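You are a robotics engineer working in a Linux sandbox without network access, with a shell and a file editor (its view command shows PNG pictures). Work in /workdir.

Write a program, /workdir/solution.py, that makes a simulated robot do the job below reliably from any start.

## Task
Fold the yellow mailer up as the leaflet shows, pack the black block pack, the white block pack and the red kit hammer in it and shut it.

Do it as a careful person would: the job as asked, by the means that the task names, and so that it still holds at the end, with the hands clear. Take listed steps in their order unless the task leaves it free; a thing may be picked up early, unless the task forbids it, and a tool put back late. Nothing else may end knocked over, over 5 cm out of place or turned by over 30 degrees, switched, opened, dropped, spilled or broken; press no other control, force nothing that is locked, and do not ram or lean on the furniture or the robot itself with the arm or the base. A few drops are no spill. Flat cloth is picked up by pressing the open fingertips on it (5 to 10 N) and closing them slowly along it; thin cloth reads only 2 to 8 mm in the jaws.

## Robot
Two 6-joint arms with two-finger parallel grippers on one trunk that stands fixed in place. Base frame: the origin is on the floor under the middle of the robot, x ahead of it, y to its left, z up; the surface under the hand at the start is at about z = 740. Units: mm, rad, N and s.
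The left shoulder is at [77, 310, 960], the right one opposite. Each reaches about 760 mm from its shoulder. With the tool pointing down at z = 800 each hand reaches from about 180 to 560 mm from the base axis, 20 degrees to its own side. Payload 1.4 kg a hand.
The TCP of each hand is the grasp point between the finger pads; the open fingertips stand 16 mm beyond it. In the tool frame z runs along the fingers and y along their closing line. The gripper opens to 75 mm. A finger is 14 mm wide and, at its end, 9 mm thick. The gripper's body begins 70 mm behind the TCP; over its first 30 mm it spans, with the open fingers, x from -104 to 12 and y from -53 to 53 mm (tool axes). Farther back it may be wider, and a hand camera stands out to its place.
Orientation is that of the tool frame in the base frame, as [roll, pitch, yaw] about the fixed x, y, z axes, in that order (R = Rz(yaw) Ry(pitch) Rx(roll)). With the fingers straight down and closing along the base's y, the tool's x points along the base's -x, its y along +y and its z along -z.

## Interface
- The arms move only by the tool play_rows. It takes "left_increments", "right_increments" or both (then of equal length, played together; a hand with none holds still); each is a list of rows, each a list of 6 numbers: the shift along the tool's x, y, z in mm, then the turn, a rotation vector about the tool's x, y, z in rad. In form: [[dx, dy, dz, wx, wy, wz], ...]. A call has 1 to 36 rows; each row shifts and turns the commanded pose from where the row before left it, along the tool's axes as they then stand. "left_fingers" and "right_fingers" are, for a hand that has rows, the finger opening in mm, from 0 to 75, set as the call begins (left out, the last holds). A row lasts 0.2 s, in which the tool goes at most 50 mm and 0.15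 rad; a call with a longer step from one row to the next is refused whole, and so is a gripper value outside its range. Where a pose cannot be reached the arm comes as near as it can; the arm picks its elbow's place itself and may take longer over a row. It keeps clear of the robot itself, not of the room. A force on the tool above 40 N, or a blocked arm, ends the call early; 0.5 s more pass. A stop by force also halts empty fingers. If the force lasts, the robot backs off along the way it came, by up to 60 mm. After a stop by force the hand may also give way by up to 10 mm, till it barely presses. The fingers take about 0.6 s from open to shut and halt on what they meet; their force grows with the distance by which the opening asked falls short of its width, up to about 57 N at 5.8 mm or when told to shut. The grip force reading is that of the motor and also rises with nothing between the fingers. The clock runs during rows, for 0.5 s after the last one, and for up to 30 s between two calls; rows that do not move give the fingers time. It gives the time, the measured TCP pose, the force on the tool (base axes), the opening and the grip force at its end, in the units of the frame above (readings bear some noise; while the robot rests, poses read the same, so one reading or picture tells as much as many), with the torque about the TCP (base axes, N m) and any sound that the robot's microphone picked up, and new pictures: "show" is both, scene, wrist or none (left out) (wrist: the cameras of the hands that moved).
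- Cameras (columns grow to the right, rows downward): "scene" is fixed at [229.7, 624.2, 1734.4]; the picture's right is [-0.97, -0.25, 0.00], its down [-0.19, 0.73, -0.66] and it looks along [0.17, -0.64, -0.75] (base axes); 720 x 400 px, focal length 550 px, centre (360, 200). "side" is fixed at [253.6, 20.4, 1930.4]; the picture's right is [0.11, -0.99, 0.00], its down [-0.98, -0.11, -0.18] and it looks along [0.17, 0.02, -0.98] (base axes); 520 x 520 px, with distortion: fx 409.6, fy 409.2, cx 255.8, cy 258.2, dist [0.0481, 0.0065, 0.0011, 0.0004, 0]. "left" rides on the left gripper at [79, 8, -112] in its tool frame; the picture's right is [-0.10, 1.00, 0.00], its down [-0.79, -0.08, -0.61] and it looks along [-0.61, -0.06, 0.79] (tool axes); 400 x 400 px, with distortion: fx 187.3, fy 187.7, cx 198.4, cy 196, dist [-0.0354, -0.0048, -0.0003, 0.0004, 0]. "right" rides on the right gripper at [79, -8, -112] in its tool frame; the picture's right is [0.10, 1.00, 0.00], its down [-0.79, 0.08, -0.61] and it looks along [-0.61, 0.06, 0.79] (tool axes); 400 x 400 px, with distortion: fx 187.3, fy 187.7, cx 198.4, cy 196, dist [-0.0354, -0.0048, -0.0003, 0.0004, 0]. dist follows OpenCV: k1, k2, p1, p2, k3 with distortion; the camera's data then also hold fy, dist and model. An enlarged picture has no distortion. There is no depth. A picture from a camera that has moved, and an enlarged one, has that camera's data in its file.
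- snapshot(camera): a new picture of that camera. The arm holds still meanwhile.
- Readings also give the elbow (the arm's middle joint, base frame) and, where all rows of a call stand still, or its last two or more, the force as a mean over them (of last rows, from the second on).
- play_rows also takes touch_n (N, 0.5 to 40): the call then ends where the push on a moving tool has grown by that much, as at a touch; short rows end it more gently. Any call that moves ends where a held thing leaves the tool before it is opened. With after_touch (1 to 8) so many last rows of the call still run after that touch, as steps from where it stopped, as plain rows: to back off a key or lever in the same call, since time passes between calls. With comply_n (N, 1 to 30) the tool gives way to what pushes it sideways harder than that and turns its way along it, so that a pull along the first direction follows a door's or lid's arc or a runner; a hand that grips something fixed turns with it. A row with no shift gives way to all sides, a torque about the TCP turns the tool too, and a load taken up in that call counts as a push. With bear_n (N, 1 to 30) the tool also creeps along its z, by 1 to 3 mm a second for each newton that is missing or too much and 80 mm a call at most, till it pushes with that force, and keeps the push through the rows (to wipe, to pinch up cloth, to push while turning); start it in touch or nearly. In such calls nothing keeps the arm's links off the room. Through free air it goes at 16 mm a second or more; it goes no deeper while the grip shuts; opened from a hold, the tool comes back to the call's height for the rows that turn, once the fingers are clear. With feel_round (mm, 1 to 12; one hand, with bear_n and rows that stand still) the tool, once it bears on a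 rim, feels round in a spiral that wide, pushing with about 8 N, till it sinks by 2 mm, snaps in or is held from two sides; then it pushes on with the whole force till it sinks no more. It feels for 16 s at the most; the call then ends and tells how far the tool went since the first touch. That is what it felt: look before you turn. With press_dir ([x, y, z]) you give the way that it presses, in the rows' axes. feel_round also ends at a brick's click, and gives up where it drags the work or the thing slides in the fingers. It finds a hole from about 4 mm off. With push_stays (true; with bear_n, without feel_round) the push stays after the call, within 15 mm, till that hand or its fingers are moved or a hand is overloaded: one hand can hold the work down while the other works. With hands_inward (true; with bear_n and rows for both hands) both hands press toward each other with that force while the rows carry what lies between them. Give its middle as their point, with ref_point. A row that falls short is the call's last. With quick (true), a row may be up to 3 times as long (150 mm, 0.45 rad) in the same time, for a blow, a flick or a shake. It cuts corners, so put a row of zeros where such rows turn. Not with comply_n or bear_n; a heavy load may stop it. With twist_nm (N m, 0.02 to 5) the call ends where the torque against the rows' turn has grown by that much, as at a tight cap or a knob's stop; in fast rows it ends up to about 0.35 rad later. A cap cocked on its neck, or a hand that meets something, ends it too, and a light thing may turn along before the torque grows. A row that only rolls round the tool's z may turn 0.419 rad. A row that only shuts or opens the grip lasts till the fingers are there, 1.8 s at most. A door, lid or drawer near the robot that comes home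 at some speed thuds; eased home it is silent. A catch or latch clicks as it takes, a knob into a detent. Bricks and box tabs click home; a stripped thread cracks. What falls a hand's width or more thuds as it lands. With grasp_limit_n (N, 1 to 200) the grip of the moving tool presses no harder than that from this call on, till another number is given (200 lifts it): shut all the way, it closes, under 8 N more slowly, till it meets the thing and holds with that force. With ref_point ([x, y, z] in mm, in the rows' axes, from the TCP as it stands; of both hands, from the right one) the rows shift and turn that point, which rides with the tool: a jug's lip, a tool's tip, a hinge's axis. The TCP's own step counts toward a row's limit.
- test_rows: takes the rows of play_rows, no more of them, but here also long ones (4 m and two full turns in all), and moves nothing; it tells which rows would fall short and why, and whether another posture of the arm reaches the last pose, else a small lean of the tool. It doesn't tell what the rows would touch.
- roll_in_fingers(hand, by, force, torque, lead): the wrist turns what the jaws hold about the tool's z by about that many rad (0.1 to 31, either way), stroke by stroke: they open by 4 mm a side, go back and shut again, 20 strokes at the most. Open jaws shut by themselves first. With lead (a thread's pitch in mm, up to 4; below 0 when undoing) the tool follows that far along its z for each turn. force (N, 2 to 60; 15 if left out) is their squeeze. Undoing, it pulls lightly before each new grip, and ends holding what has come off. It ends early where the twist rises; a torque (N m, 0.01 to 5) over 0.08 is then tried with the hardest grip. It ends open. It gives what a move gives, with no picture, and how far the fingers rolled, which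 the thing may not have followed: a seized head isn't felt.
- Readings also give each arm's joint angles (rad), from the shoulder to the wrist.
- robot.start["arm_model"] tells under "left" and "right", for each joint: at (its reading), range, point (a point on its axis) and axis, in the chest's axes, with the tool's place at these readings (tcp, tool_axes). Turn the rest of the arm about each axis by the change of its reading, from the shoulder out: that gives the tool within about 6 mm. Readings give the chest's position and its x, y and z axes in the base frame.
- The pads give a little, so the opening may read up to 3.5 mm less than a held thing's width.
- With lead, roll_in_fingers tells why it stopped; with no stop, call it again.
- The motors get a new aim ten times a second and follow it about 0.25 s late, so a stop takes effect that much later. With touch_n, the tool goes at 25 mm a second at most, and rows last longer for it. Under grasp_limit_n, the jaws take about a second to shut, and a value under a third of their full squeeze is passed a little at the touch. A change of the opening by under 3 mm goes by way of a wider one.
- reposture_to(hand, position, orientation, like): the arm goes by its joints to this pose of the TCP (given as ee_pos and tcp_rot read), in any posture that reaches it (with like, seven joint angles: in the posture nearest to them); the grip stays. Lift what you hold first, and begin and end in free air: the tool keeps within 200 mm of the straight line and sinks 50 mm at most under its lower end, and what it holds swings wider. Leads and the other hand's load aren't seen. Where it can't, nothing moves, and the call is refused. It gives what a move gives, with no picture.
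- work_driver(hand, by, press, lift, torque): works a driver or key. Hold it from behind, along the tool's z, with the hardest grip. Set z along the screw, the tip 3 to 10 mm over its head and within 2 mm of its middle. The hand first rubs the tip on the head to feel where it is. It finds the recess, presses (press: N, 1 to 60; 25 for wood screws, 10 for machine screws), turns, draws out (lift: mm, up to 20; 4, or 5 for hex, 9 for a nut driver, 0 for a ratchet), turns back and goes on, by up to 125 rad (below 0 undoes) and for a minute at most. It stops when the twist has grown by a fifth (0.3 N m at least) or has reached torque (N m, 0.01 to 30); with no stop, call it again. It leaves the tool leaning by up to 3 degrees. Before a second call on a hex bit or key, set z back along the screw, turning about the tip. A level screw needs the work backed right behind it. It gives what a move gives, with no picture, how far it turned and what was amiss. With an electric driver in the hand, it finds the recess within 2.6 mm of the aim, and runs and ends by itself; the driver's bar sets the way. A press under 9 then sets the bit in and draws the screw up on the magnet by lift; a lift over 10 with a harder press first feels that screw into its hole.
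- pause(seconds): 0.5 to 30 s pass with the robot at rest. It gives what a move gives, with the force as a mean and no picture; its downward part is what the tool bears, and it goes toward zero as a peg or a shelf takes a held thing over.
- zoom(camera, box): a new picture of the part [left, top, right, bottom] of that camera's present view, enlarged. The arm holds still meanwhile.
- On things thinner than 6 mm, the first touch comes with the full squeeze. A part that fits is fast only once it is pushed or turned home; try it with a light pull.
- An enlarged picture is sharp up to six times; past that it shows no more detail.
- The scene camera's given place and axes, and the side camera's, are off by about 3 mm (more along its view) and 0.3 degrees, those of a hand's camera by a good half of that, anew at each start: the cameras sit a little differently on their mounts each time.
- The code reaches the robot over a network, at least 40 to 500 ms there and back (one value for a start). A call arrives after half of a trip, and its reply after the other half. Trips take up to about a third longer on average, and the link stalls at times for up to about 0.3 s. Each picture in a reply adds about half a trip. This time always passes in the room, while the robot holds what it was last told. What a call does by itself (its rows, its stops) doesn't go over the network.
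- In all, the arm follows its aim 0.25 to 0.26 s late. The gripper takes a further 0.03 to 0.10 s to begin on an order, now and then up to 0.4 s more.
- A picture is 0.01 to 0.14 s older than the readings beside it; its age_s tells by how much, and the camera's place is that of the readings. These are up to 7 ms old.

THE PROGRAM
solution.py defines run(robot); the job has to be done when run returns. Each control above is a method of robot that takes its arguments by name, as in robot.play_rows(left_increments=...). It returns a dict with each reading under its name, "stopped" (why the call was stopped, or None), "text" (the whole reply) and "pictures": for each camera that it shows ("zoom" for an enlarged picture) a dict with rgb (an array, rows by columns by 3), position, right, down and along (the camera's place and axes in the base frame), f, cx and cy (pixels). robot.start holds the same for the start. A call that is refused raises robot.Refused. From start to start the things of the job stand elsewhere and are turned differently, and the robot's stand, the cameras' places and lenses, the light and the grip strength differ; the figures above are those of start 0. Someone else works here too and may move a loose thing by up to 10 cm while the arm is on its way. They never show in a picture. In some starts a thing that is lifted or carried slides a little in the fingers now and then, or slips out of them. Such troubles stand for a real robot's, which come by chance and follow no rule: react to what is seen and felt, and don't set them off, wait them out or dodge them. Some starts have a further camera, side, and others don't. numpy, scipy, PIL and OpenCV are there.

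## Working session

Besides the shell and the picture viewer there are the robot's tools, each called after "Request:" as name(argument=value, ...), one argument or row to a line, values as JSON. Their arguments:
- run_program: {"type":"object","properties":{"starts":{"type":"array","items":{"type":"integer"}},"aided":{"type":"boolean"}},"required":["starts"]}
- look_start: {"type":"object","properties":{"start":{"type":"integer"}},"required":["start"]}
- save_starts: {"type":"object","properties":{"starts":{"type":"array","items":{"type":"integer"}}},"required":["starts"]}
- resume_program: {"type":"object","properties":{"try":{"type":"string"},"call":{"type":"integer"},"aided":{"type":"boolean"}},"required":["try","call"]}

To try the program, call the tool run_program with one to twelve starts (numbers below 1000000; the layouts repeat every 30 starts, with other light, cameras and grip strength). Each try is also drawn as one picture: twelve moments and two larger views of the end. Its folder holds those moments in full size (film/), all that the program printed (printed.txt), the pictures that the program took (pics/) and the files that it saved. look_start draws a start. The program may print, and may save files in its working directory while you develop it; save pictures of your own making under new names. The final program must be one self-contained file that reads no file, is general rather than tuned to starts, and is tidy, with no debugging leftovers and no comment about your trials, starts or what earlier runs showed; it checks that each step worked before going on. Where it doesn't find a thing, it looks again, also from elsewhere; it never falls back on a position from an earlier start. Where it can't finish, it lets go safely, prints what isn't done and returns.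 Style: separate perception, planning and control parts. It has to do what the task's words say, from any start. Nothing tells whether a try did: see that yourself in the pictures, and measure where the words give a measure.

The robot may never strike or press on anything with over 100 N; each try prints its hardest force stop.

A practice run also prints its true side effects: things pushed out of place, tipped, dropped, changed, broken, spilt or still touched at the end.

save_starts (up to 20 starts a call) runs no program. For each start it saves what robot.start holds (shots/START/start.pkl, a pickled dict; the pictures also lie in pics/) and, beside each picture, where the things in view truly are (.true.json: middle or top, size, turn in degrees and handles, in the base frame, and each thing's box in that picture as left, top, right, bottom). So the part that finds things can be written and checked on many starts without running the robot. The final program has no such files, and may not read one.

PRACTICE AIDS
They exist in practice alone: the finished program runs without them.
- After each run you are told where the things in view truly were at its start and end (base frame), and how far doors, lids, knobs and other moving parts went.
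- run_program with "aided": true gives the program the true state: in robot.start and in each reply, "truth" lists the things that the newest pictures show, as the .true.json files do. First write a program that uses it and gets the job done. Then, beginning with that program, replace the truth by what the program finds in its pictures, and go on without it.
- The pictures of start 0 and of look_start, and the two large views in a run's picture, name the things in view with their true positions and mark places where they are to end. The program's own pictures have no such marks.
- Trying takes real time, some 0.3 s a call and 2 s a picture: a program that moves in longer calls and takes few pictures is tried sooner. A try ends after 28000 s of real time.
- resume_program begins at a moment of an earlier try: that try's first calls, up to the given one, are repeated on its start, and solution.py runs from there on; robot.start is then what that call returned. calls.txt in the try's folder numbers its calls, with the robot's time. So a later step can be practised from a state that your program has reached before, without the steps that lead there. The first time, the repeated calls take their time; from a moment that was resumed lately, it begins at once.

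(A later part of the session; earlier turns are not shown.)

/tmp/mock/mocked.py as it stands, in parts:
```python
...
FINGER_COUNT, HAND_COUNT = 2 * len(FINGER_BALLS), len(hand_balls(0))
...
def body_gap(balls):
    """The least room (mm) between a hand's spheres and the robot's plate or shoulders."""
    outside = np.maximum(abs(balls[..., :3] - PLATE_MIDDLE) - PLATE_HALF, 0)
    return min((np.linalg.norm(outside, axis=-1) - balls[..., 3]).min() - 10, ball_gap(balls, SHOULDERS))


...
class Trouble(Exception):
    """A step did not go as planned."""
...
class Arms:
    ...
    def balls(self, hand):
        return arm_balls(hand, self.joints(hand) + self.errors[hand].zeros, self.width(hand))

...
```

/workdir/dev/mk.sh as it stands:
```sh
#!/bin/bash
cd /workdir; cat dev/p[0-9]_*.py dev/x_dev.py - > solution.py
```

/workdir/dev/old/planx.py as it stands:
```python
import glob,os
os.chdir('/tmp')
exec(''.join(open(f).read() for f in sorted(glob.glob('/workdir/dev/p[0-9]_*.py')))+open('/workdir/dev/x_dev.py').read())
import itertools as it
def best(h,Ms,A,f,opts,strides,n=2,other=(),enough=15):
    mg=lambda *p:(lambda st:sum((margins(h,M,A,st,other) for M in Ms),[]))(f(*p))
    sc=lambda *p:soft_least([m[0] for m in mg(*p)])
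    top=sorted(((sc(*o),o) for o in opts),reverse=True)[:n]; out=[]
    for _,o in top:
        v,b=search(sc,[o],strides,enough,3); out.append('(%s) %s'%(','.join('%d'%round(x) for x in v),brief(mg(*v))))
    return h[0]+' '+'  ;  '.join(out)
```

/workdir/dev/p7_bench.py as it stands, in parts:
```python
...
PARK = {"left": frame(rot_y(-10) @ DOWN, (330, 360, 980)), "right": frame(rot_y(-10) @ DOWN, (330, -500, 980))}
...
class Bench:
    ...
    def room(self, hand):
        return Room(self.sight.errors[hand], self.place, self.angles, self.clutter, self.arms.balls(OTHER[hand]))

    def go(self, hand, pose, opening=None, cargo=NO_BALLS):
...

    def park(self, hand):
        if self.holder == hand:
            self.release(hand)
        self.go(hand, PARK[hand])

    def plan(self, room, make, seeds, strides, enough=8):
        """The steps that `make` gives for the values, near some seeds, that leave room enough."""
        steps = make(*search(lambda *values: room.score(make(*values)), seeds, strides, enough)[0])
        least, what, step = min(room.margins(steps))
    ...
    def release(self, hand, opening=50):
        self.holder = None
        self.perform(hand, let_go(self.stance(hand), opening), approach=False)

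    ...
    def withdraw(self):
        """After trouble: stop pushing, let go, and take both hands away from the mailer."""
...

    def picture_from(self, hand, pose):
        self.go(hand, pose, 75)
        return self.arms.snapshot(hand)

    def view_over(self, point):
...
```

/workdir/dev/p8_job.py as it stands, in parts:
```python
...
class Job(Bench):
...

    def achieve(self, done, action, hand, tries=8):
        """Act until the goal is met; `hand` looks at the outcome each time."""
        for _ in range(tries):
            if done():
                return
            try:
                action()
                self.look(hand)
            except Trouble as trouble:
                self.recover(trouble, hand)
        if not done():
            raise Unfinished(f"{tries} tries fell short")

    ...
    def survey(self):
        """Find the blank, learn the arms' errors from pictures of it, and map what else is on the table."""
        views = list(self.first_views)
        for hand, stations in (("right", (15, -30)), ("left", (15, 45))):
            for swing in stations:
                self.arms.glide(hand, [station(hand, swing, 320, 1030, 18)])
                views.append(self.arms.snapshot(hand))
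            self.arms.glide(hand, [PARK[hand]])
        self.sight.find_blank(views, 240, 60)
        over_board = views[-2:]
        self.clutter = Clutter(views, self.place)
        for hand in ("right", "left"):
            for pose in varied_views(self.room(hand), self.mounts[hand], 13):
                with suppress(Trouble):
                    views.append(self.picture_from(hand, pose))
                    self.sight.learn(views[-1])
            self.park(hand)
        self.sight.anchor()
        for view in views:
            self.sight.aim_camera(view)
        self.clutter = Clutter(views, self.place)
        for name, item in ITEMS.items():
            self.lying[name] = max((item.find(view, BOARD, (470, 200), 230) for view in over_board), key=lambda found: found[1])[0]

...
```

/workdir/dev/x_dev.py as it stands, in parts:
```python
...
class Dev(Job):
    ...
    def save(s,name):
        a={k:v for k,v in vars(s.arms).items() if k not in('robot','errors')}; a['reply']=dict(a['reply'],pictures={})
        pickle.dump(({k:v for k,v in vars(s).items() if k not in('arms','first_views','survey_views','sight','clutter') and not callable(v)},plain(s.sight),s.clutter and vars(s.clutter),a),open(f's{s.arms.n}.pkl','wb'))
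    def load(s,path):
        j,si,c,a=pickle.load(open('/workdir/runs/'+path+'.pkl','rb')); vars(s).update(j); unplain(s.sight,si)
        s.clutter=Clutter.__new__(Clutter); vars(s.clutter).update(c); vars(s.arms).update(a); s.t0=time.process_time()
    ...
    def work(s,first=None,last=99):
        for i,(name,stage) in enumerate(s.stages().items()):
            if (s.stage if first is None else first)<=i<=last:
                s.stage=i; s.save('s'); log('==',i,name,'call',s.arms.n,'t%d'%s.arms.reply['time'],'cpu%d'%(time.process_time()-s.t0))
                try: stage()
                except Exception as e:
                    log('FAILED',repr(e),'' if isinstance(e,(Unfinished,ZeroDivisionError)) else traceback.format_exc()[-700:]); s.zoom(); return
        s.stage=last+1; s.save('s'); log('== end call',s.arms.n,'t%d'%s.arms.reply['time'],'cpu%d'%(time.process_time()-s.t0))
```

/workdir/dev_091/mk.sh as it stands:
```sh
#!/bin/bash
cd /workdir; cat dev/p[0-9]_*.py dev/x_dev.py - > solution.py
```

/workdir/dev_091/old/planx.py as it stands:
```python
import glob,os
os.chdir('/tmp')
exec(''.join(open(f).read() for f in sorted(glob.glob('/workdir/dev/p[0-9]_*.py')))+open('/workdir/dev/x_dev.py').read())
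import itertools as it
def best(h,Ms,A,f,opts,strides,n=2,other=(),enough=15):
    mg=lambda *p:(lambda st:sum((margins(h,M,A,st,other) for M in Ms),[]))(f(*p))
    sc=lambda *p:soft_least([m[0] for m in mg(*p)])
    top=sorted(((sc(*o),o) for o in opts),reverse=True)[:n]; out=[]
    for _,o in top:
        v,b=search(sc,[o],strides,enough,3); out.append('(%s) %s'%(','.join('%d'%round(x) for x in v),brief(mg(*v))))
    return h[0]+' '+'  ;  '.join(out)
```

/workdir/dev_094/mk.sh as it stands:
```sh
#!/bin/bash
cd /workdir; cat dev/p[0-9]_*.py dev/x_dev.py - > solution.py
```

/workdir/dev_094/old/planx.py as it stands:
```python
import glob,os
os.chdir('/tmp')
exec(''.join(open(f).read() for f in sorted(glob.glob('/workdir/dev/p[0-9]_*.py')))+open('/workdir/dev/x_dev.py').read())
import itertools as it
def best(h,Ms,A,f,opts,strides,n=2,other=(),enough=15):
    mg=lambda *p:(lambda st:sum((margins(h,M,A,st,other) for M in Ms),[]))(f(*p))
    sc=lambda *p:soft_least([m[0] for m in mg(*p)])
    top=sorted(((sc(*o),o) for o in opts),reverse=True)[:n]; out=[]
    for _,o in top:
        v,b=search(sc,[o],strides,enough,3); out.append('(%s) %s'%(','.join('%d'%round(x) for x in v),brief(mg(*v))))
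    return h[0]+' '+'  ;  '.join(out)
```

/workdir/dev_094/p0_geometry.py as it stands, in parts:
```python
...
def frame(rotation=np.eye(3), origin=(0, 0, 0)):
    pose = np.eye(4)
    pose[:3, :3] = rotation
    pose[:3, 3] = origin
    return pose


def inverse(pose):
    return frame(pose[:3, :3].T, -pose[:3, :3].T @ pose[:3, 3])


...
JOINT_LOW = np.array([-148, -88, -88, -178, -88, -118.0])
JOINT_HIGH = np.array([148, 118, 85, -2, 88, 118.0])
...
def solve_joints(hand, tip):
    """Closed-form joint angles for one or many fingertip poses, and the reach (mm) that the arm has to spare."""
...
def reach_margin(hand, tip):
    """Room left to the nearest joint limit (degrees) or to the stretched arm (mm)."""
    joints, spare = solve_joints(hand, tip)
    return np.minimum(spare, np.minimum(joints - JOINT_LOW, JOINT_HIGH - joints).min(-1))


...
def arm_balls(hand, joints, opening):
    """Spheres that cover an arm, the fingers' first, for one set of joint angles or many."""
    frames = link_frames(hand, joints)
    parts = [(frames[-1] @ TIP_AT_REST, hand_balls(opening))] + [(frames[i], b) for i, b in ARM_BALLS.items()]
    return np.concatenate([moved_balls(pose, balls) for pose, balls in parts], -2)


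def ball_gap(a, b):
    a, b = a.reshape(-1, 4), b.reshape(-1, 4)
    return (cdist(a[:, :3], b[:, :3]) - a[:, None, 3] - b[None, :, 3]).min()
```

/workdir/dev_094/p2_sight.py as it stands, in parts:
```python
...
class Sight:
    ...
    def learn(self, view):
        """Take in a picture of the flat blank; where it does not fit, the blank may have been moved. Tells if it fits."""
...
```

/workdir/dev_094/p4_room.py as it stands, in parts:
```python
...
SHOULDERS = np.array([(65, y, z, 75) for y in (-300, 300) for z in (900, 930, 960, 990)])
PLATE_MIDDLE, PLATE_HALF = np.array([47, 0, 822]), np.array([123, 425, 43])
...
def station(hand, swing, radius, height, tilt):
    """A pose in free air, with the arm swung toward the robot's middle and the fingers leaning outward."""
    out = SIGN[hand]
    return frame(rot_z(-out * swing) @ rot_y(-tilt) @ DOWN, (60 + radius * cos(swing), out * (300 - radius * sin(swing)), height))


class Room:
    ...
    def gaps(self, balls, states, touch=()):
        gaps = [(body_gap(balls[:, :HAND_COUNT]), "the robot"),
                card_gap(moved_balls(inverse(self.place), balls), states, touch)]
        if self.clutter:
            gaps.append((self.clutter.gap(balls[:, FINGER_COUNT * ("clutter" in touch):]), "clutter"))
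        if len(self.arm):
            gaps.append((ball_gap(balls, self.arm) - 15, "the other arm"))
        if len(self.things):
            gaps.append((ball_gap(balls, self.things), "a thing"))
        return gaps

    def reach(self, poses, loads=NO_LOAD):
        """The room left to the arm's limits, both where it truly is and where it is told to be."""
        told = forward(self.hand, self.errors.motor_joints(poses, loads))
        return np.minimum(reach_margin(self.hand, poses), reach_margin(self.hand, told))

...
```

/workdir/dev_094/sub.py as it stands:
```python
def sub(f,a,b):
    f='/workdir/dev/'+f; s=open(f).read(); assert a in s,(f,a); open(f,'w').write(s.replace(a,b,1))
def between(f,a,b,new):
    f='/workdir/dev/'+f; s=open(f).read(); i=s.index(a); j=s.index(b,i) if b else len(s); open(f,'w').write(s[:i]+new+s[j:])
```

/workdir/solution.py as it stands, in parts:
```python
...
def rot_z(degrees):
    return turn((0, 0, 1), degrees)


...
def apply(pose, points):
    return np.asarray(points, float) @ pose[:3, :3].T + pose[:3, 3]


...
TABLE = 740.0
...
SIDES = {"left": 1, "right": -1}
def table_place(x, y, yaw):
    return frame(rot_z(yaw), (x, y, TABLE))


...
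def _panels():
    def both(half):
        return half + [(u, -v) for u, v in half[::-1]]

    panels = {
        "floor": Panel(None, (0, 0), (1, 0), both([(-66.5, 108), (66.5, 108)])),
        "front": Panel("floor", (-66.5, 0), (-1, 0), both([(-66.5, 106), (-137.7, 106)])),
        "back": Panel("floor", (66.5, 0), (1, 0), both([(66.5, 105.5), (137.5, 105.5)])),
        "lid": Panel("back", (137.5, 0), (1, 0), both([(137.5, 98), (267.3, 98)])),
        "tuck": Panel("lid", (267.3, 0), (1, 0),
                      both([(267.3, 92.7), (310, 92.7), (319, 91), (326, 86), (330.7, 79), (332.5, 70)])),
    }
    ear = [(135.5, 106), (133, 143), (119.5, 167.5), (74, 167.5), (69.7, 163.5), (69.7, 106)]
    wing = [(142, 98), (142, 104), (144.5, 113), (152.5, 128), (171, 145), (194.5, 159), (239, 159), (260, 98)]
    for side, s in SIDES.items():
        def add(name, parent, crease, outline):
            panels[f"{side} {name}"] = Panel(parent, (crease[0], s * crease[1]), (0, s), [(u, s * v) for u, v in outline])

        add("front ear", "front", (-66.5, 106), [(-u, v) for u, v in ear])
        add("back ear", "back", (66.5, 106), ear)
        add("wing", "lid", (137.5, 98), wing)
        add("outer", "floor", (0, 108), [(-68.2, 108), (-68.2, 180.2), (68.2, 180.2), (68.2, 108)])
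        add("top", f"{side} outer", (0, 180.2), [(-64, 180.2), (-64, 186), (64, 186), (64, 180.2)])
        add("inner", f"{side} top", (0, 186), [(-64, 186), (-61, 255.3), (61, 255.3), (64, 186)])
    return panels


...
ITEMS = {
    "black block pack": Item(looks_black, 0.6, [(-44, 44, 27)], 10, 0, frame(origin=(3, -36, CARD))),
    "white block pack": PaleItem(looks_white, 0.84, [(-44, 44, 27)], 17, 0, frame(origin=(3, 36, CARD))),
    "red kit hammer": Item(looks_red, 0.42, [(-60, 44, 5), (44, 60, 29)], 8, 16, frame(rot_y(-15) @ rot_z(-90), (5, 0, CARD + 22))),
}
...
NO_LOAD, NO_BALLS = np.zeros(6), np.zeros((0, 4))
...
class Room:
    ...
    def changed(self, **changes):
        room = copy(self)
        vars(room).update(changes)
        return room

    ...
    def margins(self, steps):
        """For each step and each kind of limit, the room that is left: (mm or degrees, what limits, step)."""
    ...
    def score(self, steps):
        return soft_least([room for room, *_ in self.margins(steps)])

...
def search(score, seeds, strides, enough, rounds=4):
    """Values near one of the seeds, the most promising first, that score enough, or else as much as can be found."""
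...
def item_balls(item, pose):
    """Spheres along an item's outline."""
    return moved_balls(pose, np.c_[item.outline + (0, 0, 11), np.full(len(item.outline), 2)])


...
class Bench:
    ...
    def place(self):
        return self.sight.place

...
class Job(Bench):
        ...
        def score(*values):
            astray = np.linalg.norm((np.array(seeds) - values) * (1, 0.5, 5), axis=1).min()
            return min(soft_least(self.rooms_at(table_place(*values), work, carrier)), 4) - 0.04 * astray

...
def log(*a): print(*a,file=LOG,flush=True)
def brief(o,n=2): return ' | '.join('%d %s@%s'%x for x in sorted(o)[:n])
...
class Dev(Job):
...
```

```bash
cd /workdir/runs/095_start98; cut -c1-200 log.txt | head -12; tail -9 calls.txt | cut -c1-220; ls pics | tail -6; ls film | head -20; cd ../../dev; sed -n 1,56p p4_room.py; sed -n '/    def route/,/^def search/p' p4_room.py
```

```text
== 0 finding the mailer call 0 t0 cpu0
   MOVED 52 black two-by-four brick [325.0, 395.0, 746.0] [320.0, 329.0, 746.0]
   REALIGN 63 left
   TEXT 65 stopped in row 17 (left hand): the arm was blocked; the commanded pose is now the measured one
FAILED Trouble('stopped in row 17 (left hand): the arm was blocked; the commanded pose is now the measured one') tion.py", line 1967, in park
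    self.go(hand, PARK[hand])
    ~~~~~~~^^^^^^^^^^^^^^^^^^
  File "solution.py", line 1962, in go
    self.arms.glide(hand, stations, opening)
    ~~~~~~~~~~~~~~~^^^^^^^^^^^^^^^^^^^^^^^^^
  File "solution.py", line 1917, in glide
    self.send({hand: poses}, **({} if opening is None else {hand + "_fingers": float(opening)}))
59 103.2 s snapshot
60 110.7 s play_rows
61 110.8 s snapshot
62 113.5 s play_rows
63 114.4 s reposture_to
64 114.5 s snapshot
65 119.5 s play_rows
66 119.7 s zoom
67 119.8 s zoom
081_left.json
081_left.png
084_zoom.json
084_zoom.png
085_zoom.json
085_zoom.png
00_0s.png
01_13s.png
02_19s.png
03_34s.png
04_46s.png
05_61s.png
06_68s.png
07_79s.png
08_90s.png
09_103s.png
10_111s.png
11_120s.png


# ---------------------------------------------------------------- planning: room for the arms

NO_LOAD, NO_BALLS = np.zeros(6), np.zeros((0, 4))
PAST_FINGERS = unit((-0.27, 0, 0.96))
MOST_BEND = 13
FINGER_COUNT, HAND_COUNT = 2 * len(FINGER_BALLS), len(hand_balls(0))
SHOULDERS = np.array([(65, y, z, 75) for y in (-300, 300) for z in (900, 930, 960, 990)])
PLATE_MIDDLE, PLATE_HALF = np.array([47, 0, 822]), np.array([123, 425, 43])


class Way:
    """A pose of the fingertips, the load that the hand puts on there, and the creases' angles then."""

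    def __init__(self, pose, load=NO_LOAD, angles=None):
        self.pose, self.load, self.angles = pose, load, angles


class Step:
    """One stretch of a hand's work, in the mailer's frame.

    `fingers` is the opening asked for and `width` the one expected; `touch` names what the fingers may meet.
    After the step the opening has to lie within `holds`, and the hand within `slack` of its aim; then it waits for `hold` seconds."""

    def __init__(self, name, ways, fingers=None, width=None, grip=None, pace=10, touch=(), rows=1, hold=0, holds=None, slack=45):
        self.name, self.ways, self.fingers, self.grip = name, ways, fingers, grip
        self.width = fingers if width is None else width
        self.pace, self.touch, self.rows, self.hold, self.holds, self.slack = pace, touch, rows, hold, holds, slack


def card_gap(balls, states, touch=()):
    """The least room (mm) between spheres in the mailer's frame and the card or the table, and what sets it.

    `balls` has one set of spheres for each of the card's `states`."""
    frames = [crease_frames(angles) for angles in states]
    gaps = {"table": balls[..., 2]}
    for name, panel in PANELS.items():
        poses = np.array([f[name] for f in frames])
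        gaps[name] = panel.distance((balls[..., :3] - poses[:, None, :3, 3]) @ poses[:, :3, :3])
    allowance = 11 * (np.arange(balls.shape[1]) < FINGER_COUNT)
    return min(((d - balls[..., 3] + allowance * (name in touch)).min(), name) for name, d in gaps.items())


def body_gap(balls):
    """The least room (mm) between a hand's spheres and the robot's plate or shoulders."""
    outside = np.maximum(abs(balls[..., :3] - PLATE_MIDDLE) - PLATE_HALF, 0)
    return min((np.linalg.norm(outside, axis=-1) - balls[..., 3]).min() - 10, ball_gap(balls, SHOULDERS))


def station(hand, swing, radius, height, tilt):
    """A pose in free air, with the arm swung toward the robot's middle and the fingers leaning outward."""
    out = SIGN[hand]
    return frame(rot_z(-out * swing) @ rot_y(-tilt) @ DOWN, (60 + radius * cos(swing), out * (300 - radius * sin(swing)), height))


    def route(self, start, end, width, opening, cargo=NO_BALLS):
        """Stations on a short and clear way between two poses, with the joints going straight from one to the next.

        The fingers go from `width` to `opening` on the first leg."""
        def near(pose):
            raised = forward(self.hand, solve_joints(self.hand, pose)[0] - np.outer((7, 18), np.eye(6)[1]))
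            return [pose, backed(pose, 50), *(shifted(pose, (x, 0, z)) for x, z in ((0, 50), (50, 60), (0, 110), (20, 180))), *raised]

        high = [station(self.hand, swing, *rest) for swing in (0, 35, 65) for rest in ((250, 1010, 10), (330, 1090, 30), (380, 940, 25))]
        poses, last = np.array(near(start) + near(end) + high), 8
        joints, usable = solve_joints(self.hand, poses)[0], self.reach(poses) > 4
        usable[[0, last]] = True

        def length(a, b):
            return abs((joints[a] - joints[b]) * (1, 1, 1, 0.6, 0.6, 0.4)).max()

        @lru_cache(None)
        def room(a, b):
            postures = np.linspace(joints[a], joints[b], 3 + int(length(a, b) / 2.5))
            return self.clearance(postures, opening if a else max(width, opening), cargo)

        paths = {tuple(dict.fromkeys((0, a, b, c, last)))
                 for a in range(last) for b in (0, *range(2 * last, len(poses))) for c in range(last, 2 * last)}
        paths = sorted((path for path in paths if usable[list(path)].all() and path[-1] == last),
                       key=lambda path: sum(length(a, b) + 3 for a, b in zip(path, path[1:])))
        for wanted in (22, 12, 5, -4, -10):
            for path in paths:
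                if all((b == last or room(b, b) >= wanted) and room(a, b) > min(wanted, room(a, a) - 2, room(b, b) - 2)
                       for a, b in zip(path, path[1:])):
                    return poses[list(path[1:])]
        return None


def viewpoints(room, mount, target, scatter, distances, count, steep=0.45):
    """Up to `count` free poses from which the hand's camera sees the surroundings of a point past its fingers."""
    random, tries = np.random.default_rng(0), 25 * count
    tilts = np.c_[random.uniform(0, 360, tries), 66 * random.random(tries) ** 0.7, random.uniform(0, 360, tries)]
    poses = np.tile(np.eye(4), (tries, 1, 1))
    poses[:, :3, :3] = Rotation.from_euler("ZYZ", tilts, degrees=True).as_matrix() @ DOWN
    sight_line = mount[:3, 3] + np.outer(random.uniform(*distances, tries), PAST_FINGERS)
    poses[:, :3, 3] = target + random.uniform(-1, 1, (tries, 3)) * scatter - np.einsum("nij,nj->ni", poses[:, :3, :3], sight_line)
    ray = (poses @ mount)[:, :3, 3] - target
    poses = poses[ray[:, 2] > steep * np.linalg.norm(ray, axis=1)]
    free = (pose for pose in poses[room.reach(poses) > 12] if room.clearance(solve_joints(room.hand, pose[None])[0], 75) > 35)
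    return list(islice(free, count))


def information(room, mount, pose):
    """What a picture from this pose would tell about the mailer's place and creases, and how many edge points it has."""
    camera, poses = pose @ mount, panel_poses(room.place, room.angles)
    contours = Contours(poses, camera[:3, 3])
    rays = apply(inverse(camera), contours.points)
    arms = np.vstack([arm_balls(room.hand, solve_joints(room.hand, pose)[0], 75), room.arm])
    shown = (abs(rays[:, :2]).max(1) < rays[:, 2]) & ~hidden_by(arms, camera, rays)
    slopes = edge_slopes(contours, hinge_twists(room.place, poses))
    weights = shown * np.where(contours.free, 1, 0.3) / (3 * (0.5 + (rays[:, 2] / 370) ** 2))
    return slopes.T * weights @ slopes, shown.sum()


def telling_views(room, mount, start, variance, count):
    """The poses whose pictures, together, leave least doubt about the mailer."""
    top = edge_points(panel_poses(room.place, room.angles))[:, 2].max()
    target = (*room.place[:2, 3], 0.7 * TABLE + 0.3 * top)
    choices = [(pose, information(room, mount, pose)[0]) for pose in viewpoints(room, mount, target, (50, 70, 30), (230, 400), 45)]
    known, chosen = np.linalg.inv(variance), [start]
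    enough = np.r_[0.3, 0.3, 0.3, 0.15, 0.15, 0.15, np.full(len(CREASES), 0.8)] ** 2

    def cost(choice):
        travel = abs(np.subtract(*solve_joints(room.hand, np.array([choice[0], chosen[-1]]))[0])).max()
        return np.log(np.diag(np.linalg.inv(known + choice[1])) + enough).sum() + travel / 150

    while choices and len(chosen) <= count:
        pose, gained = min(choices, key=cost)
        choices = [choice for choice in choices if gap(choice[0] @ mount, pose @ mount)[0] > 100]
        known = known + gained
        chosen.append(pose)
    return chosen[1:]


def overhead_view(room, mount, start, target):
    """A pose, not far from the present one, from which the camera looks down on a point as steeply as it can."""
    def cost(pose):
        travel = abs(np.subtract(*solve_joints(room.hand, np.array([pose, start]))[0])).max()
        return travel / 1500 - unit((pose @ mount)[:3, 3] - target)[2]

    for steep in (0.93, 0.8, 0.62):
        poses = viewpoints(room, mount, target, (15, 15, 0), (210, 300), 50, steep)
        if poses:
            return min(poses, key=cost)
    return None


def varied_views(room, mount, count):
    """Poses that see the flat blank from postures as unlike as can be, in an order that makes short moves."""
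    poses = [pose for pose in viewpoints(room, mount, apply(room.place, (40, 0, 0)), (110, 140, 0), (210, 390), 110)
             if information(room, mount, pose)[1] > 75]
    joints = solve_joints(room.hand, np.array(poses))[0]
    apart = cdist(*[joints * (1, 1, 1, 1, 1, 0.5)] * 2)
    chosen = [apart.sum(1).argmin()]
    while len(chosen) < min(count, len(poses)):
        chosen.append(apart[chosen].min(0).argmax())
    order = [chosen.pop(0)]
    while chosen:
        order.append(chosen.pop(apart[order[-1], chosen].argmin()))
    return [poses[index] for index in order]


def swept(hand, place, steps):
    """Spheres that cover all the room that an arm takes in these steps."""
    parts = []
    for step in steps:
        poses = place @ np.array([way.pose for way in step.ways[::-3]])
        parts.append(arm_balls(hand, solve_joints(hand, poses)[0], step.width).reshape(-1, 4))
    return np.vstack(parts)


def staying(steps, work):
    """These steps, and a last one in which the hand stays where it is while another's work moves the card."""
    states = [way.angles for step in work for way in step.ways if way.angles][::-2]
    last = steps[-1]
    return steps + [Step("stay", [Way(last.ways[-1].pose, angles=a) for a in states], None, last.width, touch=last.touch)]


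def climb(score, seed, best, strides, enough, rounds):
    """Raise a score by changing one value at a time, by no more than four of its strides in all."""
    values, strides, most = seed, np.array(strides, float), 4.01 * np.array(strides)
    for _ in range(rounds):
        for _ in range(6):
            before = best
            for change in np.diag(strides)[strides > 0]:
                for sign in (1, -1):
                    while best < enough:
                        tried = tuple(values + sign * change)
                        result = score(*tried) if (abs(np.subtract(tried, seed)) <= most).all() else -np.inf
                        if result <= best + 0.01:
                            break
                        best, values = result, tried
            if best < before + 0.1:
                break
        strides /= 2
    return best, values


def search(score, seeds, strides, enough, rounds=4):
```

```bash
cd /workdir/runs/095_start98; ls pics/*left.json | tail -4; cat > /tmp/t2.py <<'E'
import sys; sys.path.insert(0,'/workdir/dev')
from planx import *
j,si,c,a=pickle.load(open('/workdir/runs/095_start98/s0.pkl','rb'))
mount=j['mounts']['left']
for f in sorted(glob.glob('/workdir/runs/095_start98/pics/*left.json'))[-14:]:
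    d=json.load(open(f)); C=frame(np.array([d['right'],d['down'],d['along']]).T,d['position']); T=C@inverse(mount)
    q=solve_joints('left',T[None])[0][0]; b=arm_balls('left',q,75)
    print(f[-13:],T[:3,3],q,'reach %.0f'%reach_margin('left',T),'body hand %.0f'%body_gap(b[:HAND_COUNT]))
print(len(b),HAND_COUNT); print(b[HAND_COUNT:])
E
OMP_NUM_THREADS=1 python3 /tmp/t2.py; sed -n '/^def reach_margin/,/^def joint_bends/p' ../../dev/p0_geometry.py | head -70; python3 -c "
from PIL import Image
o=Image.new('RGB',(1080,400)); o.paste(Image.open('pics/084_zoom.png').resize((680,378)),(0,0)); o.paste(Image.open('pics/081_left.png'),(680,0)); o.save('/workdir/pics/m.png')"
```

```text
pics/072_left.json
pics/075_left.json
pics/078_left.json
pics/081_left.json
010_left.json [ 286.6   71.2 1031.4] [-45.3   4.4  -5.6 -17.   -0.   -0.2] reach 15 body hand 145
050_left.json [300.9 -74.2 863.9] [-51.9  34.9  -7.7 -42.9 -15.9 -11.9] reach 41 body hand 78
052_left.json [293.1 -86.8 880.3] [-69.6  32.3  -3.4 -48.1  32.2  21.9] reach 46 body hand 50
055_left.json [161.3 -23.3 950.2] [-74.9   3.2  14.6 -29.   17.7  92.2] reach 26 body hand 63
057_left.json [349.1  23.6 940.9] [-23.9  19.2   9.9 -37.  -32.7  87.4] reach 31 body hand 144
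060_left.json [ 358.3 -226.8  850.8] [-53.7  47.5 -12.1 -73.6  -8.9  88. ] reach 30 body hand 98
062_left.json [ 354.  -144.8  825.3] [-40.1  47.4   6.1 -96.6 -44.2  48.4] reach 44 body hand 81
064_left.json [332.3 -85.9 863.1] [ -41.9   22.5   38.9 -108.1  -20.6   94.6] reach 23 body hand 92
067_left.json [282.8  79.6 893.7] [-42.1  -9.   42.7 -64.1 -11.3 -29.7] reach 42 body hand 62
070_left.json [ 374.2 -160.5  831.2] [-64.3  42.9  -1.5 -77.   13.6 -69.7] reach 48 body hand 59
072_left.json [ 390.5 -145.8  813.9] [ -56.2   39.5   26.3 -117.9   -5.  -104.8] reach 13 body hand 72
075_left.json [165.8 -99.1 953.2] [ -94.8   21.4    4.7  -31.4   34.4 -100.3] reach 18 body hand 73
078_left.json [ 294.1 -216.4  843.5] [-63.3  69.3 -65.8 -18.9   5.3  65.4] reach 2 body hand 62
081_left.json [ 335.  -156.7  902.1] [-40.5  76.1 -69.6  -5.  -52.1  67.7] reach 1 body hand 129
71 56
[[ 104.7  261.8  969.6   45. ]
 [ 146.1  226.5  983.1   45. ]
 [ 187.4  191.3  996.6   45. ]
 [ 228.8  156.  1010.1   45. ]
 [ 270.1  120.7 1023.6   45. ]
 [ 297.2   97.6 1070.9   40. ]
 [ 324.4   74.4 1068.3   40. ]
 [ 351.6   51.2 1065.7   40. ]
 [ 378.8   27.9 1063.2   40. ]
 [ 406.     4.7 1060.6   40. ]
 [ 433.3  -18.5 1058.    40. ]
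 [ 460.5  -41.7 1055.5   40. ]
 [ 489.4  -66.4  980.4   36. ]
 [ 519.8  -92.3  979.3   36. ]
 [ 490.3  -67.2 1025.4   34. ]]
def reach_margin(hand, tip):
    """Room left to the nearest joint limit (degrees) or to the stretched arm (mm)."""
    joints, spare = solve_joints(hand, tip)
    return np.minimum(spare, np.minimum(joints - JOINT_LOW, JOINT_HIGH - joints).min(-1))


class ArmErrors:
    """How an arm differs from what its motors tell: the joints' zeros, the seat of its base, that of its camera."""

    SPREAD = np.r_[0.7, 1, 1, 2, 2, 3, 7, 7, 5, 0.6, 0.8, 0.3, 1.5, 2, 3.5, 0.15, 0.15, 0.15]

    def __init__(self, hand, values=np.zeros(18)):
        self.hand, self.values, self.zeros = hand, values, values[:6]
        foot = frame(origin=(60, 300 * SIGN[hand], 920))
        self.seat = foot @ nudge(values[6:12]) @ inverse(foot)

    def true_tip(self, joints):
        return self.seat @ forward(self.hand, joints + self.zeros)

    def true_camera(self, joints, mount):
        return self.true_tip(joints) @ nudge(self.values[12:]) @ mount

    def motor_joints(self, tip, load=np.zeros(6)):
        """The joint angles to command so that the soft arm truly comes to `tip` and there puts on `load`."""
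        joints, _ = solve_joints(self.hand, inverse(self.seat) @ tip)
        return joints + joint_bends(self.hand, joints, load) - self.zeros


def _chain(a, b, count, radius):
    return [(*p, radius) for p in np.linspace(a, b, count)]


ARM_BALLS = {
    1: np.array(_chain((80, 0, 40), (80, 0, 264), 5, 45)),
    2: np.array(_chain((110, 0, 315), (325, 0, 324), 7, 40)),
    3: np.array(_chain((365, 0, 250), (405, 0, 250), 2, 36) + [(365, 0, 295, 34)]),
}
BODY_BALLS = np.array(
    _chain((-44, 0, -112), (-44, 0, -190), 4, 32)
    + [(x, y, -85, 16) for x in (-88, -60, -32, -4) for y in (-32, 0, 32)]
    + _chain((10, 0, -135), (65, 0, -135), 4, 9) + [(88, 0, -134, 19), (-86, 0, -108, 20)])
FINGER_BALLS = np.array(
    [(-3, 4, -2, 4.5), (3, 4, -2, 4.5), (-13, 5, -13, 5), (2, 5, -13, 5), (-23, 6, -24, 6), (-10, 6, -24, 6),
     (2, 6, -24, 6), (-35, 9, -39, 9), (-17, 9, -39, 9), (0, 9, -39, 9), (-52, 12, -59, 12), (-28, 12, -58, 12),
     (-2, 12, -58, 12), (-72, 13, -71, 12), (-90, 13, -75, 12), (-45, 14, -76, 14), (-4, 14, -76, 14)], float)


def hand_balls(opening):
    """Spheres (x, y, z, radius) that cover a gripper, in the fingertips' frame."""
    finger = FINGER_BALLS + (0, opening / 2, 0, 0)
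    return np.vstack([finger, finger * (1, -1, 1, 1), BODY_BALLS])


def moved_balls(pose, balls):
    middles = balls[..., :3] @ np.swapaxes(pose[..., :3, :3], -1, -2) + pose[..., None, :3, 3]
    return np.concatenate([middles, np.broadcast_to(balls[..., 3:], (*middles.shape[:-1], 1))], -1)


def arm_balls(hand, joints, opening):
    """Spheres that cover an arm, the fingers' first, for one set of joint angles or many."""
    frames = link_frames(hand, joints)
    parts = [(frames[-1] @ TIP_AT_REST, hand_balls(opening))] + [(frames[i], b) for i, b in ARM_BALLS.items()]
    return np.concatenate([moved_balls(pose, balls) for pose, balls in parts], -2)


def ball_gap(a, b):
    a, b = a.reshape(-1, 4), b.reshape(-1, 4)
    return (cdist(a[:, :3], b[:, :3]) - a[:, None, 3] - b[None, :, 3]).min()
```

View /workdir/runs/095_start98/film/11_120s.png

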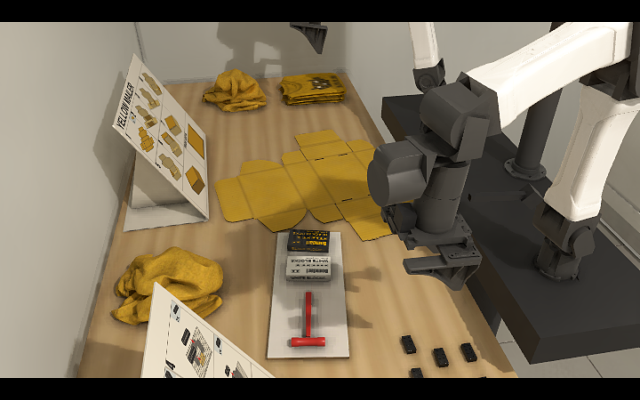

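```bash
cd /workdir/runs; grep -l leant 095_*/log.txt; grep -l "leant\|would meet" 09[0-4]_*/log.txt; d=$(dirname $(grep -l leant 095_*/log.txt)); cut -c1-100 $d/log.txt | head -9; sed -n 58,66p $d/calls.txt; cat > /tmp/t2.py <<'E'
import sys; sys.path.insert(0,'/workdir/dev')
from planx import *
for run in sys.argv[1:]:
  j,si,c,a=pickle.load(open(f'/workdir/runs/{run}/s0.pkl','rb'))
  mount=j['mounts']['left']
  for f in sorted(glob.glob(f'/workdir/runs/{run}/pics/*left.json'))[-4:]:
    d=json.load(open(f)); C=frame(np.array([d['right'],d['down'],d['along']]).T,d['position']); T=C@inverse(mount)
    q,sp=solve_joints('left',T[None]); q=q[0]; b=arm_balls('left',q,75)
    print(f[-13:],T[:3,3],q,'reach %.0f spare %.0f'%(reach_margin('left',T),sp[0]),'body hand %.0f'%body_gap(b[:HAND_COUNT]),'fore %.0f'%body_gap(b[HAND_COUNT+5:]))
print(JOINT_LOW,JOINT_HIGH)
E
OMP_NUM_THREADS=1 python3 /tmp/t2.py $d 095_start98; sed -n '/^def solve_joints/,/^def reach_margin/p' ../dev/p0_geometry.py
```

```text
095_start68/log.txt
090_start2/log.txt
090_start8/log.txt
092_start0/log.txt
092_start1/log.txt
092_start13/log.txt
092_start14/log.txt
092_start16/log.txt
092_start17/log.txt
092_start2/log.txt
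092_start7/log.txt
092_start8/log.txt
092_start9/log.txt
094_start68/log.txt
== 0 finding the mailer call 0 t0 cpu0
   MOVED 27 black two-by-four brick [320.0, 329.0, 746.0] [326.0, 395.0, 746.0]
   MOVED 50 black two-by-four brick [326.0, 395.0, 746.0] [320.0, 329.0, 746.0]
   TEXT 62 left hand out of reach, approached as far as the arm can: row 28 (row 28: the arm would m
   TEXT 62 the left forearm leant on something, up to 9 N
   TEXT 63 the left forearm leant on something, up to 7 N
   REALIGN 63 left
  find black (456,34,164.0) z748 fit 0.84 true (452,41,756,-14)
  find black (460,35,165.0) z748 fit 0.86 true (452,41,756,-14)
58 96.8 s play_rows
59 96.9 s snapshot
60 99.0 s play_rows
61 99.0 s snapshot
62 105.5 s play_rows
63 106.3 s reposture_to
64 106.4 s snapshot
65 112.3 s play_rows
071_left.json [293.8 -81.2 880.7] [-69.3  32.5  -4.  -46.2  32.8  23.3] reach 44 spare 99 body hand 52 fore 120
073_left.json [167.3 -20.8 955.5] [-73.9   2.8  13.8 -28.   17.8  91.7] reach 26 spare 151 body hand 68 fore 169
075_left.json [ 314.4 -102.1  905.2] [-57.3  49.  -42.9 -11.3  11.6  67.1] reach 9 spare 22 body hand 125 fore 201
079_left.json [159.7 -81.1 985.7] [-96.   22.6  -4.8 -17.5  34.2 -85.3] reach 16 spare 97 body hand 87 fore 89
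072_left.json [ 390.5 -145.8  813.9] [ -56.2   39.5   26.3 -117.9   -5.  -104.8] reach 13 spare 193 body hand 72 fore 78
075_left.json [165.8 -99.1 953.2] [ -94.8   21.4    4.7  -31.4   34.4 -100.3] reach 18 spare 123 body hand 73 fore 74
078_left.json [ 294.1 -216.4  843.5] [-63.3  69.3 -65.8 -18.9   5.3  65.4] reach 2 spare 2 body hand 62 fore 161
081_left.json [ 335.  -156.7  902.1] [-40.5  76.1 -69.6  -5.  -52.1  67.7] reach 1 spare 1 body hand 129 fore 192
[-148.  -88.  -88. -178.  -88. -118.] [148. 118.  85.  -2.  88. 118.]
def solve_joints(hand, tip):
    """Closed-form joint angles for one or many fingertip poses, and the reach (mm) that the arm has to spare."""
    wrist = tip[..., :3, :] @ (-44, 0, -182.3, 1) - (60, 300 * SIGN[hand], 960)
    base = np.arctan2(wrist[..., 1], wrist[..., 0])
    r = tip[..., :3, :3] @ DOWN
    c, s = np.cos(base)[..., None], np.sin(base)[..., None]
    ahead, aside = c * r[..., 0, :] + s * r[..., 1, :], c * r[..., 1, :] - s * r[..., 0, :]
    pitch = np.arctan2(ahead[..., 2], r[..., 2, 2])
    yaw = -np.arcsin(np.clip(aside[..., 2], -1, 1))
    roll = np.arctan2(aside[..., 0], aside[..., 1])
    out = np.hypot(wrist[..., 0], wrist[..., 1]) - 20 + 74 * np.sin(pitch)
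    up = wrist[..., 2] + 74 * np.cos(pitch)
    upper, lower, span = 264.0, np.hypot(245, 60), np.hypot(out, up)
    bend = np.arccos(np.clip((span ** 2 - upper ** 2 - lower ** 2) / (2 * upper * lower), -1, 1))
    shoulder = np.arctan2(out, up) - np.arctan2(lower * np.sin(bend), upper + lower * np.cos(bend))
    elbow = bend - np.arctan2(245, 60)
    joints = np.degrees(np.stack([base, shoulder, elbow, pitch - shoulder - elbow, yaw, roll], -1))
    return joints, upper + lower - span


def reach_margin(hand, tip):
```

```bash
cd /workdir; cat > /tmp/t3.py <<'E'
import sys; sys.path.insert(0,'/workdir/dev')
from planx import *
from PIL import Image,ImageDraw
ims=[]
for k,cam in ((8,'scene'),(0,'side'),(3,'scene')):
    fs=glob.glob(f'/workdir/shots/{k}/pics/*_{cam}.png')
    if not fs: continue
    d=json.load(open(fs[0][:-4]+'.json')); im=Image.open(fs[0]).convert('RGB'); dr=ImageDraw.Draw(im)
    R=np.array([d['right'],d['down'],d['along']])
    def px(p): q=R@(np.array(p)-d['position']); return (d['cx']+d['f']*q[0]/q[2],d['cy']+d['f']*q[1]/q[2])
    for x in (-50,0,50,100):
        u,v=px((x,0,865)); dr.ellipse([u-2,v-2,u+2,v+2],fill='red'); dr.text((u+3,v),str(x),fill='yellow')
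    dr.line([px((0,0,865)),px((0,0,1300))],fill='lime')
    u,v=px((0,0,900)); ims.append(im.crop((int(u-130),int(v-160),int(u+130),int(v+100))).resize((390,390)))
o=Image.new('RGB',(390*len(ims),390))
for i,m in enumerate(ims): o.paste(m,(390*i,0))
o.save('/workdir/pics/m.png')
E
python3 /tmp/t3.py; grep -h "leant\|would meet" runs/092_*/log.txt runs/090_*/log.txt runs/094_*/log.txt| sed -E 's/TEXT [0-9]+//; s/[0-9.]+/N/g' | cut -c1-130 | sort | uniq -c
```

```text
      2     left hand out of reach, approached as far as the arm can: row N (row N: the arm would meet the robot's body; short by N mm and
      5     right hand out of reach, approached as far as the arm can: row N (row N: the arm would meet the robot's body; short by N mm an
      4     the left forearm leant on something, up to N N
     19     the right forearm leant on something, up to N N
```

View /workdir/pics/m.png

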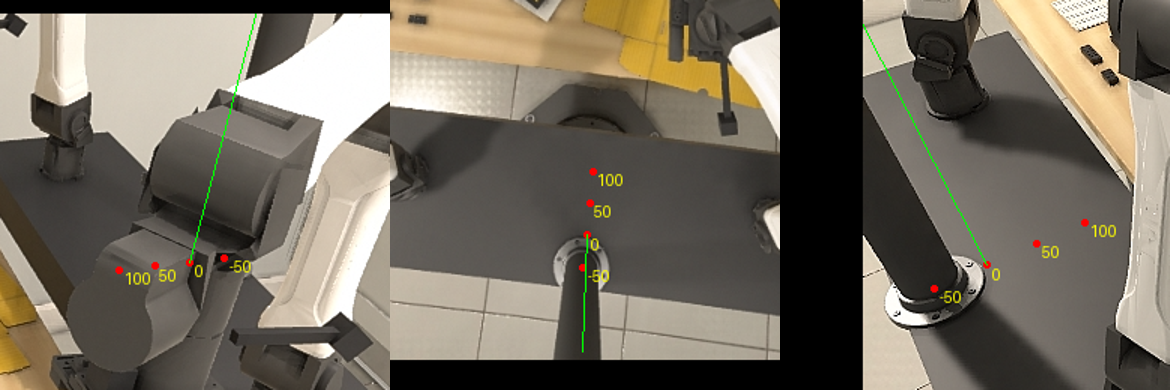

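```bash
cd /workdir/dev; grep -A1 "would meet" ../runs/09[02]_*/log.txt | grep -v "^--" | sed -E 's/ +/ /g' | cut -c9-110 | grep -v "would m\|out of reach" | head -8; python3 - <<'E'
import sys; sys.path.insert(0,'/workdir/dev')
from sub import *
between('p4_room.py','def body_gap(','def station(','''def body_gap(balls):
    """The least room (mm) between a hand's spheres and the robot's plate or shoulders, or between all the arm's and its mast."""
    hand = balls[..., :HAND_COUNT, :]
    outside = np.maximum(abs(hand[..., :3] - PLATE_MIDDLE) - PLATE_HALF, 0)
    return min((np.linalg.norm(outside, axis=-1) - hand[..., 3]).min() - 10, ball_gap(hand, SHOULDERS),
               (np.linalg.norm(balls[..., :2] - MAST, axis=-1) - balls[..., 3]).min() - MAST_RADIUS - 15)


''')
sub('p4_room.py','body_gap(balls[:, :HAND_COUNT])','body_gap(balls)')
sub('p4_room.py','''PLATE_MIDDLE, PLATE_HALF = np.array([47, 0, 822]), np.array([123, 425, 43])
''','''PLATE_MIDDLE, PLATE_HALF = np.array([47, 0, 822]), np.array([123, 425, 43])
MAST, MAST_RADIUS = np.array([-48, 0]), 28
''')
sub('p7_bench.py','''    def picture_from(self, hand, pose):
''','''    def picture_from(self, hand, pose):
        if self.room(hand).reach(pose) < 9:
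            raise Trouble(f"the {hand} hand cannot reach its viewpoint")
''')
sub('p8_job.py','''                    self.sight.learn(views[-1])
            self.park(hand)
''','''                    self.sight.learn(views[-1])
            self.park(hand)
''')
sub('p8_job.py','''    def achieve(self''','''    def work(self, stage):
        """Carry out a stage. Each looks at the state first, so after trouble it can simply begin anew."""
        for tries_left in (2, 1, 0):
            try:
                return stage()
            except Trouble as trouble:
                if not tries_left:
                    raise
                print("Trouble:", trouble)
                self.withdraw()

    def achieve(self''')
sub('p8_job.py','def work(self, stage)','def carry_out(self, stage)')
sub('p9_run.py','            stage()\n','            job.carry_out(stage)\n')
sub('x_dev.py','try: stage()','try: s.carry_out(stage)')
sub('p7_bench.py','''    def park(self, hand):
        if self.holder == hand:
            self.release(hand)
        self.go(hand, PARK[hand])
''','''    def park(self, hand):
        if self.holder == hand:
            self.release(hand)
        try:
            self.go(hand, PARK[hand])
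        except Trouble:
            self.go(hand, PARK[hand])
''') if False else None
E
sed -n '/^class Sight/,$p' p2_sight.py | sed -n '1,200p' | grep -n "def \|anchor" ; sed -n '/    def find_blank/,/    def measure/p' p2_sight.py; grep -n "def read_joints" -A8 p0_geometry.py
```

```text
090_start2/log.txt- 304 seat r [ -17 -106 31] err [-9 -2 3] 1deg w 9.3 
090_start8/log.txt- TEXT 58 the left forearm leant on something, up to 11 N
092_start8/log.txt- 119 over r [-129 -20 44] err [-4 7 14] 1deg w 37.3 
092_start8/log.txt- 120 down r [-129 -20 44] err [-11 15 32] 1deg w 37.3 
092_start8/log.txt- 121 close r [-129 -20 44] err [-11 15 31] 1deg w 18.2 
092_start8/log.txt- TEXT 371 heard: click, click
8:    def __init__(self):
14:    def doubt(self, shift, yaw, tilt, creases):
20:    def draft(self):
25:    def loosened(self, worked, tilt=0.25):
31:    def mailer_variance(self):
34:    def adopt(self, other):
39:    def anchor(self):
44:    def find_blank(self, views, shift, turn_by):
48:    def learn(self, view):
60:    def measure(self, views, worked):
62:        def surprise(angles):
65:        def merit(sight):
80:    def fits(self, views, worked, place, angles, surprise, tilt=0.25):
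82:        def promise(choice):
104:    def aim_camera(self, view, wobble=np.zeros(6)):
108:    def camera_twists(self, view):
115:    def refine(self, views, rounds=(1, 0.7, 0.45, 0.3, 0.18, 0.1, 0.05, 0.02)):
    def find_blank(self, views, shift, turn_by):
        self.place = locate(views, self.place, self.angles, shift, turn_by)
        self.doubt(20, 5, 0.02, dict.fromkeys(CREASES, 0.3))

    def learn(self, view):
        """Take in a picture of the flat blank; where it does not fit, the blank may have been moved. Tells if it fits."""
        for moved in (False, True):
            sight = self.draft()
            if moved:
                sight.aim_camera(view)
                sight.find_blank([view], 120, 40)
            if sight.refine([view]) > 0.6:
                self.adopt(sight)
                return True
        return False

    def measure(self, views, worked):
142:def read_joints(reply, hand):
143-    """Joint angles in degrees, counted alike for both arms from the model's rest posture."""
144-    angles = np.degrees(reply[hand + "_joint angles"])[[0, 1, 3, 4, 5, 6]] - [0, 0, 90, 90, 90, 0]
145-    return angles * [-SIGN[hand], 1, 1, 1, SIGN[hand], SIGN[hand]]
146-
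147-
148-def read_tip(reply, hand):
149-    """Pose of the fingertips' middle as the motors give it."""
150-    rotation = Rotation.from_euler("xyz", reply[hand + "_tcp_rot"]).as_matrix()
```

```bash
cd /workdir/dev; ./mk.sh <<'E'
def run(robot):
    d=Dev(robot); d.verbose=2; d.work(0,0)
    if d.stage<1: return
    if d.lying["black block pack"][0,3]>610 and d.lying["black block pack"][1,3]<130:
        d.sight.place=table_place(380,-140,-18)
        d.sight.angles={**d.angles,'front':90,'back':90,**{f'{s} {p}':90 for s in SIDES for p in ('front ear','back ear','outer','top','inner')}}
        d.look=lambda *a:None
        def achieve(done,action,hand):
            for i in range(4):
                before=dict(d.lying)
                try: action()
                except Trouble as t: log('TROUBLE',t); d.withdraw()
                if any(p[2,3]<745 and before[k][2,3]>745 for k,p in d.lying.items()): break
        d.achieve=achieve
        d.work(8,9)
    else:
        f=d.fold
        d.fold=lambda name,least,*a: None if least==72 else f(name,least,*a)
        d.work(1,2)
    d.withdraw()
E
cat > /tmp/t4.py <<'E'
import sys,os,pickle,json,glob
os.chdir('/tmp'); src=open('/workdir/solution.py').read(); exec(src)
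R=type('R',(),{})(); R.start=pickle.load(open('/workdir/shots/5/start.pkl','rb')); d=Dev(R); d.fold=lambda:0; d.look=lambda:0; d.save('s'); print('save ok')
d.sight.place=table_place(380,-140,-18); d.sight.angles={**d.angles,'front':90,'back':90,**{f'{s} {p}':90 for s in SIDES for p in ('front ear','back ear','outer','top','inner')}}
item=ITEMS['black block pack']; goal=apply(inverse(d.place),(60,300,TABLE))
for x,f in ((628,pull_across),(597,pull_along)):
    local=inverse(d.place)@frame(rot_z(88),(x,91,748)); room=d.room('left').changed(things=item_balls(ITEMS['white block pack'],frame(rot_z(91),(543,87,748))),arm=NO_BALLS)
    mv=partial(f,item,local,goal); v,b=search(lambda *v:room.score(mv(*v)),[(34,180),(34,0)],(4,15),5); print(v,brief(room.margins(mv(*v))),[(d.place@s.ways[-1].pose)[:3,3] for s in mv(*v)])
E
OMP_NUM_THREADS=1 python3 /tmp/t4.py
```

```text
save ok
(np.float64(42.0), np.float64(180.0)) 7 reach@over | 11 reach@down [array([682.6,  89.1, 806.7]), array([682.6,  89.1, 756.7]), array([634.6,  90.8, 756.7]), array([644.6,  90.4, 806.7])]
(34, 180) 9 a thing@pull | 10 a thing@away [array([594.8,  28.3, 805.9]), array([594.8,  28.3, 755.9]), array([597.2,  96.3, 755.9]), array([596.8,  86.3, 805.9])]
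```

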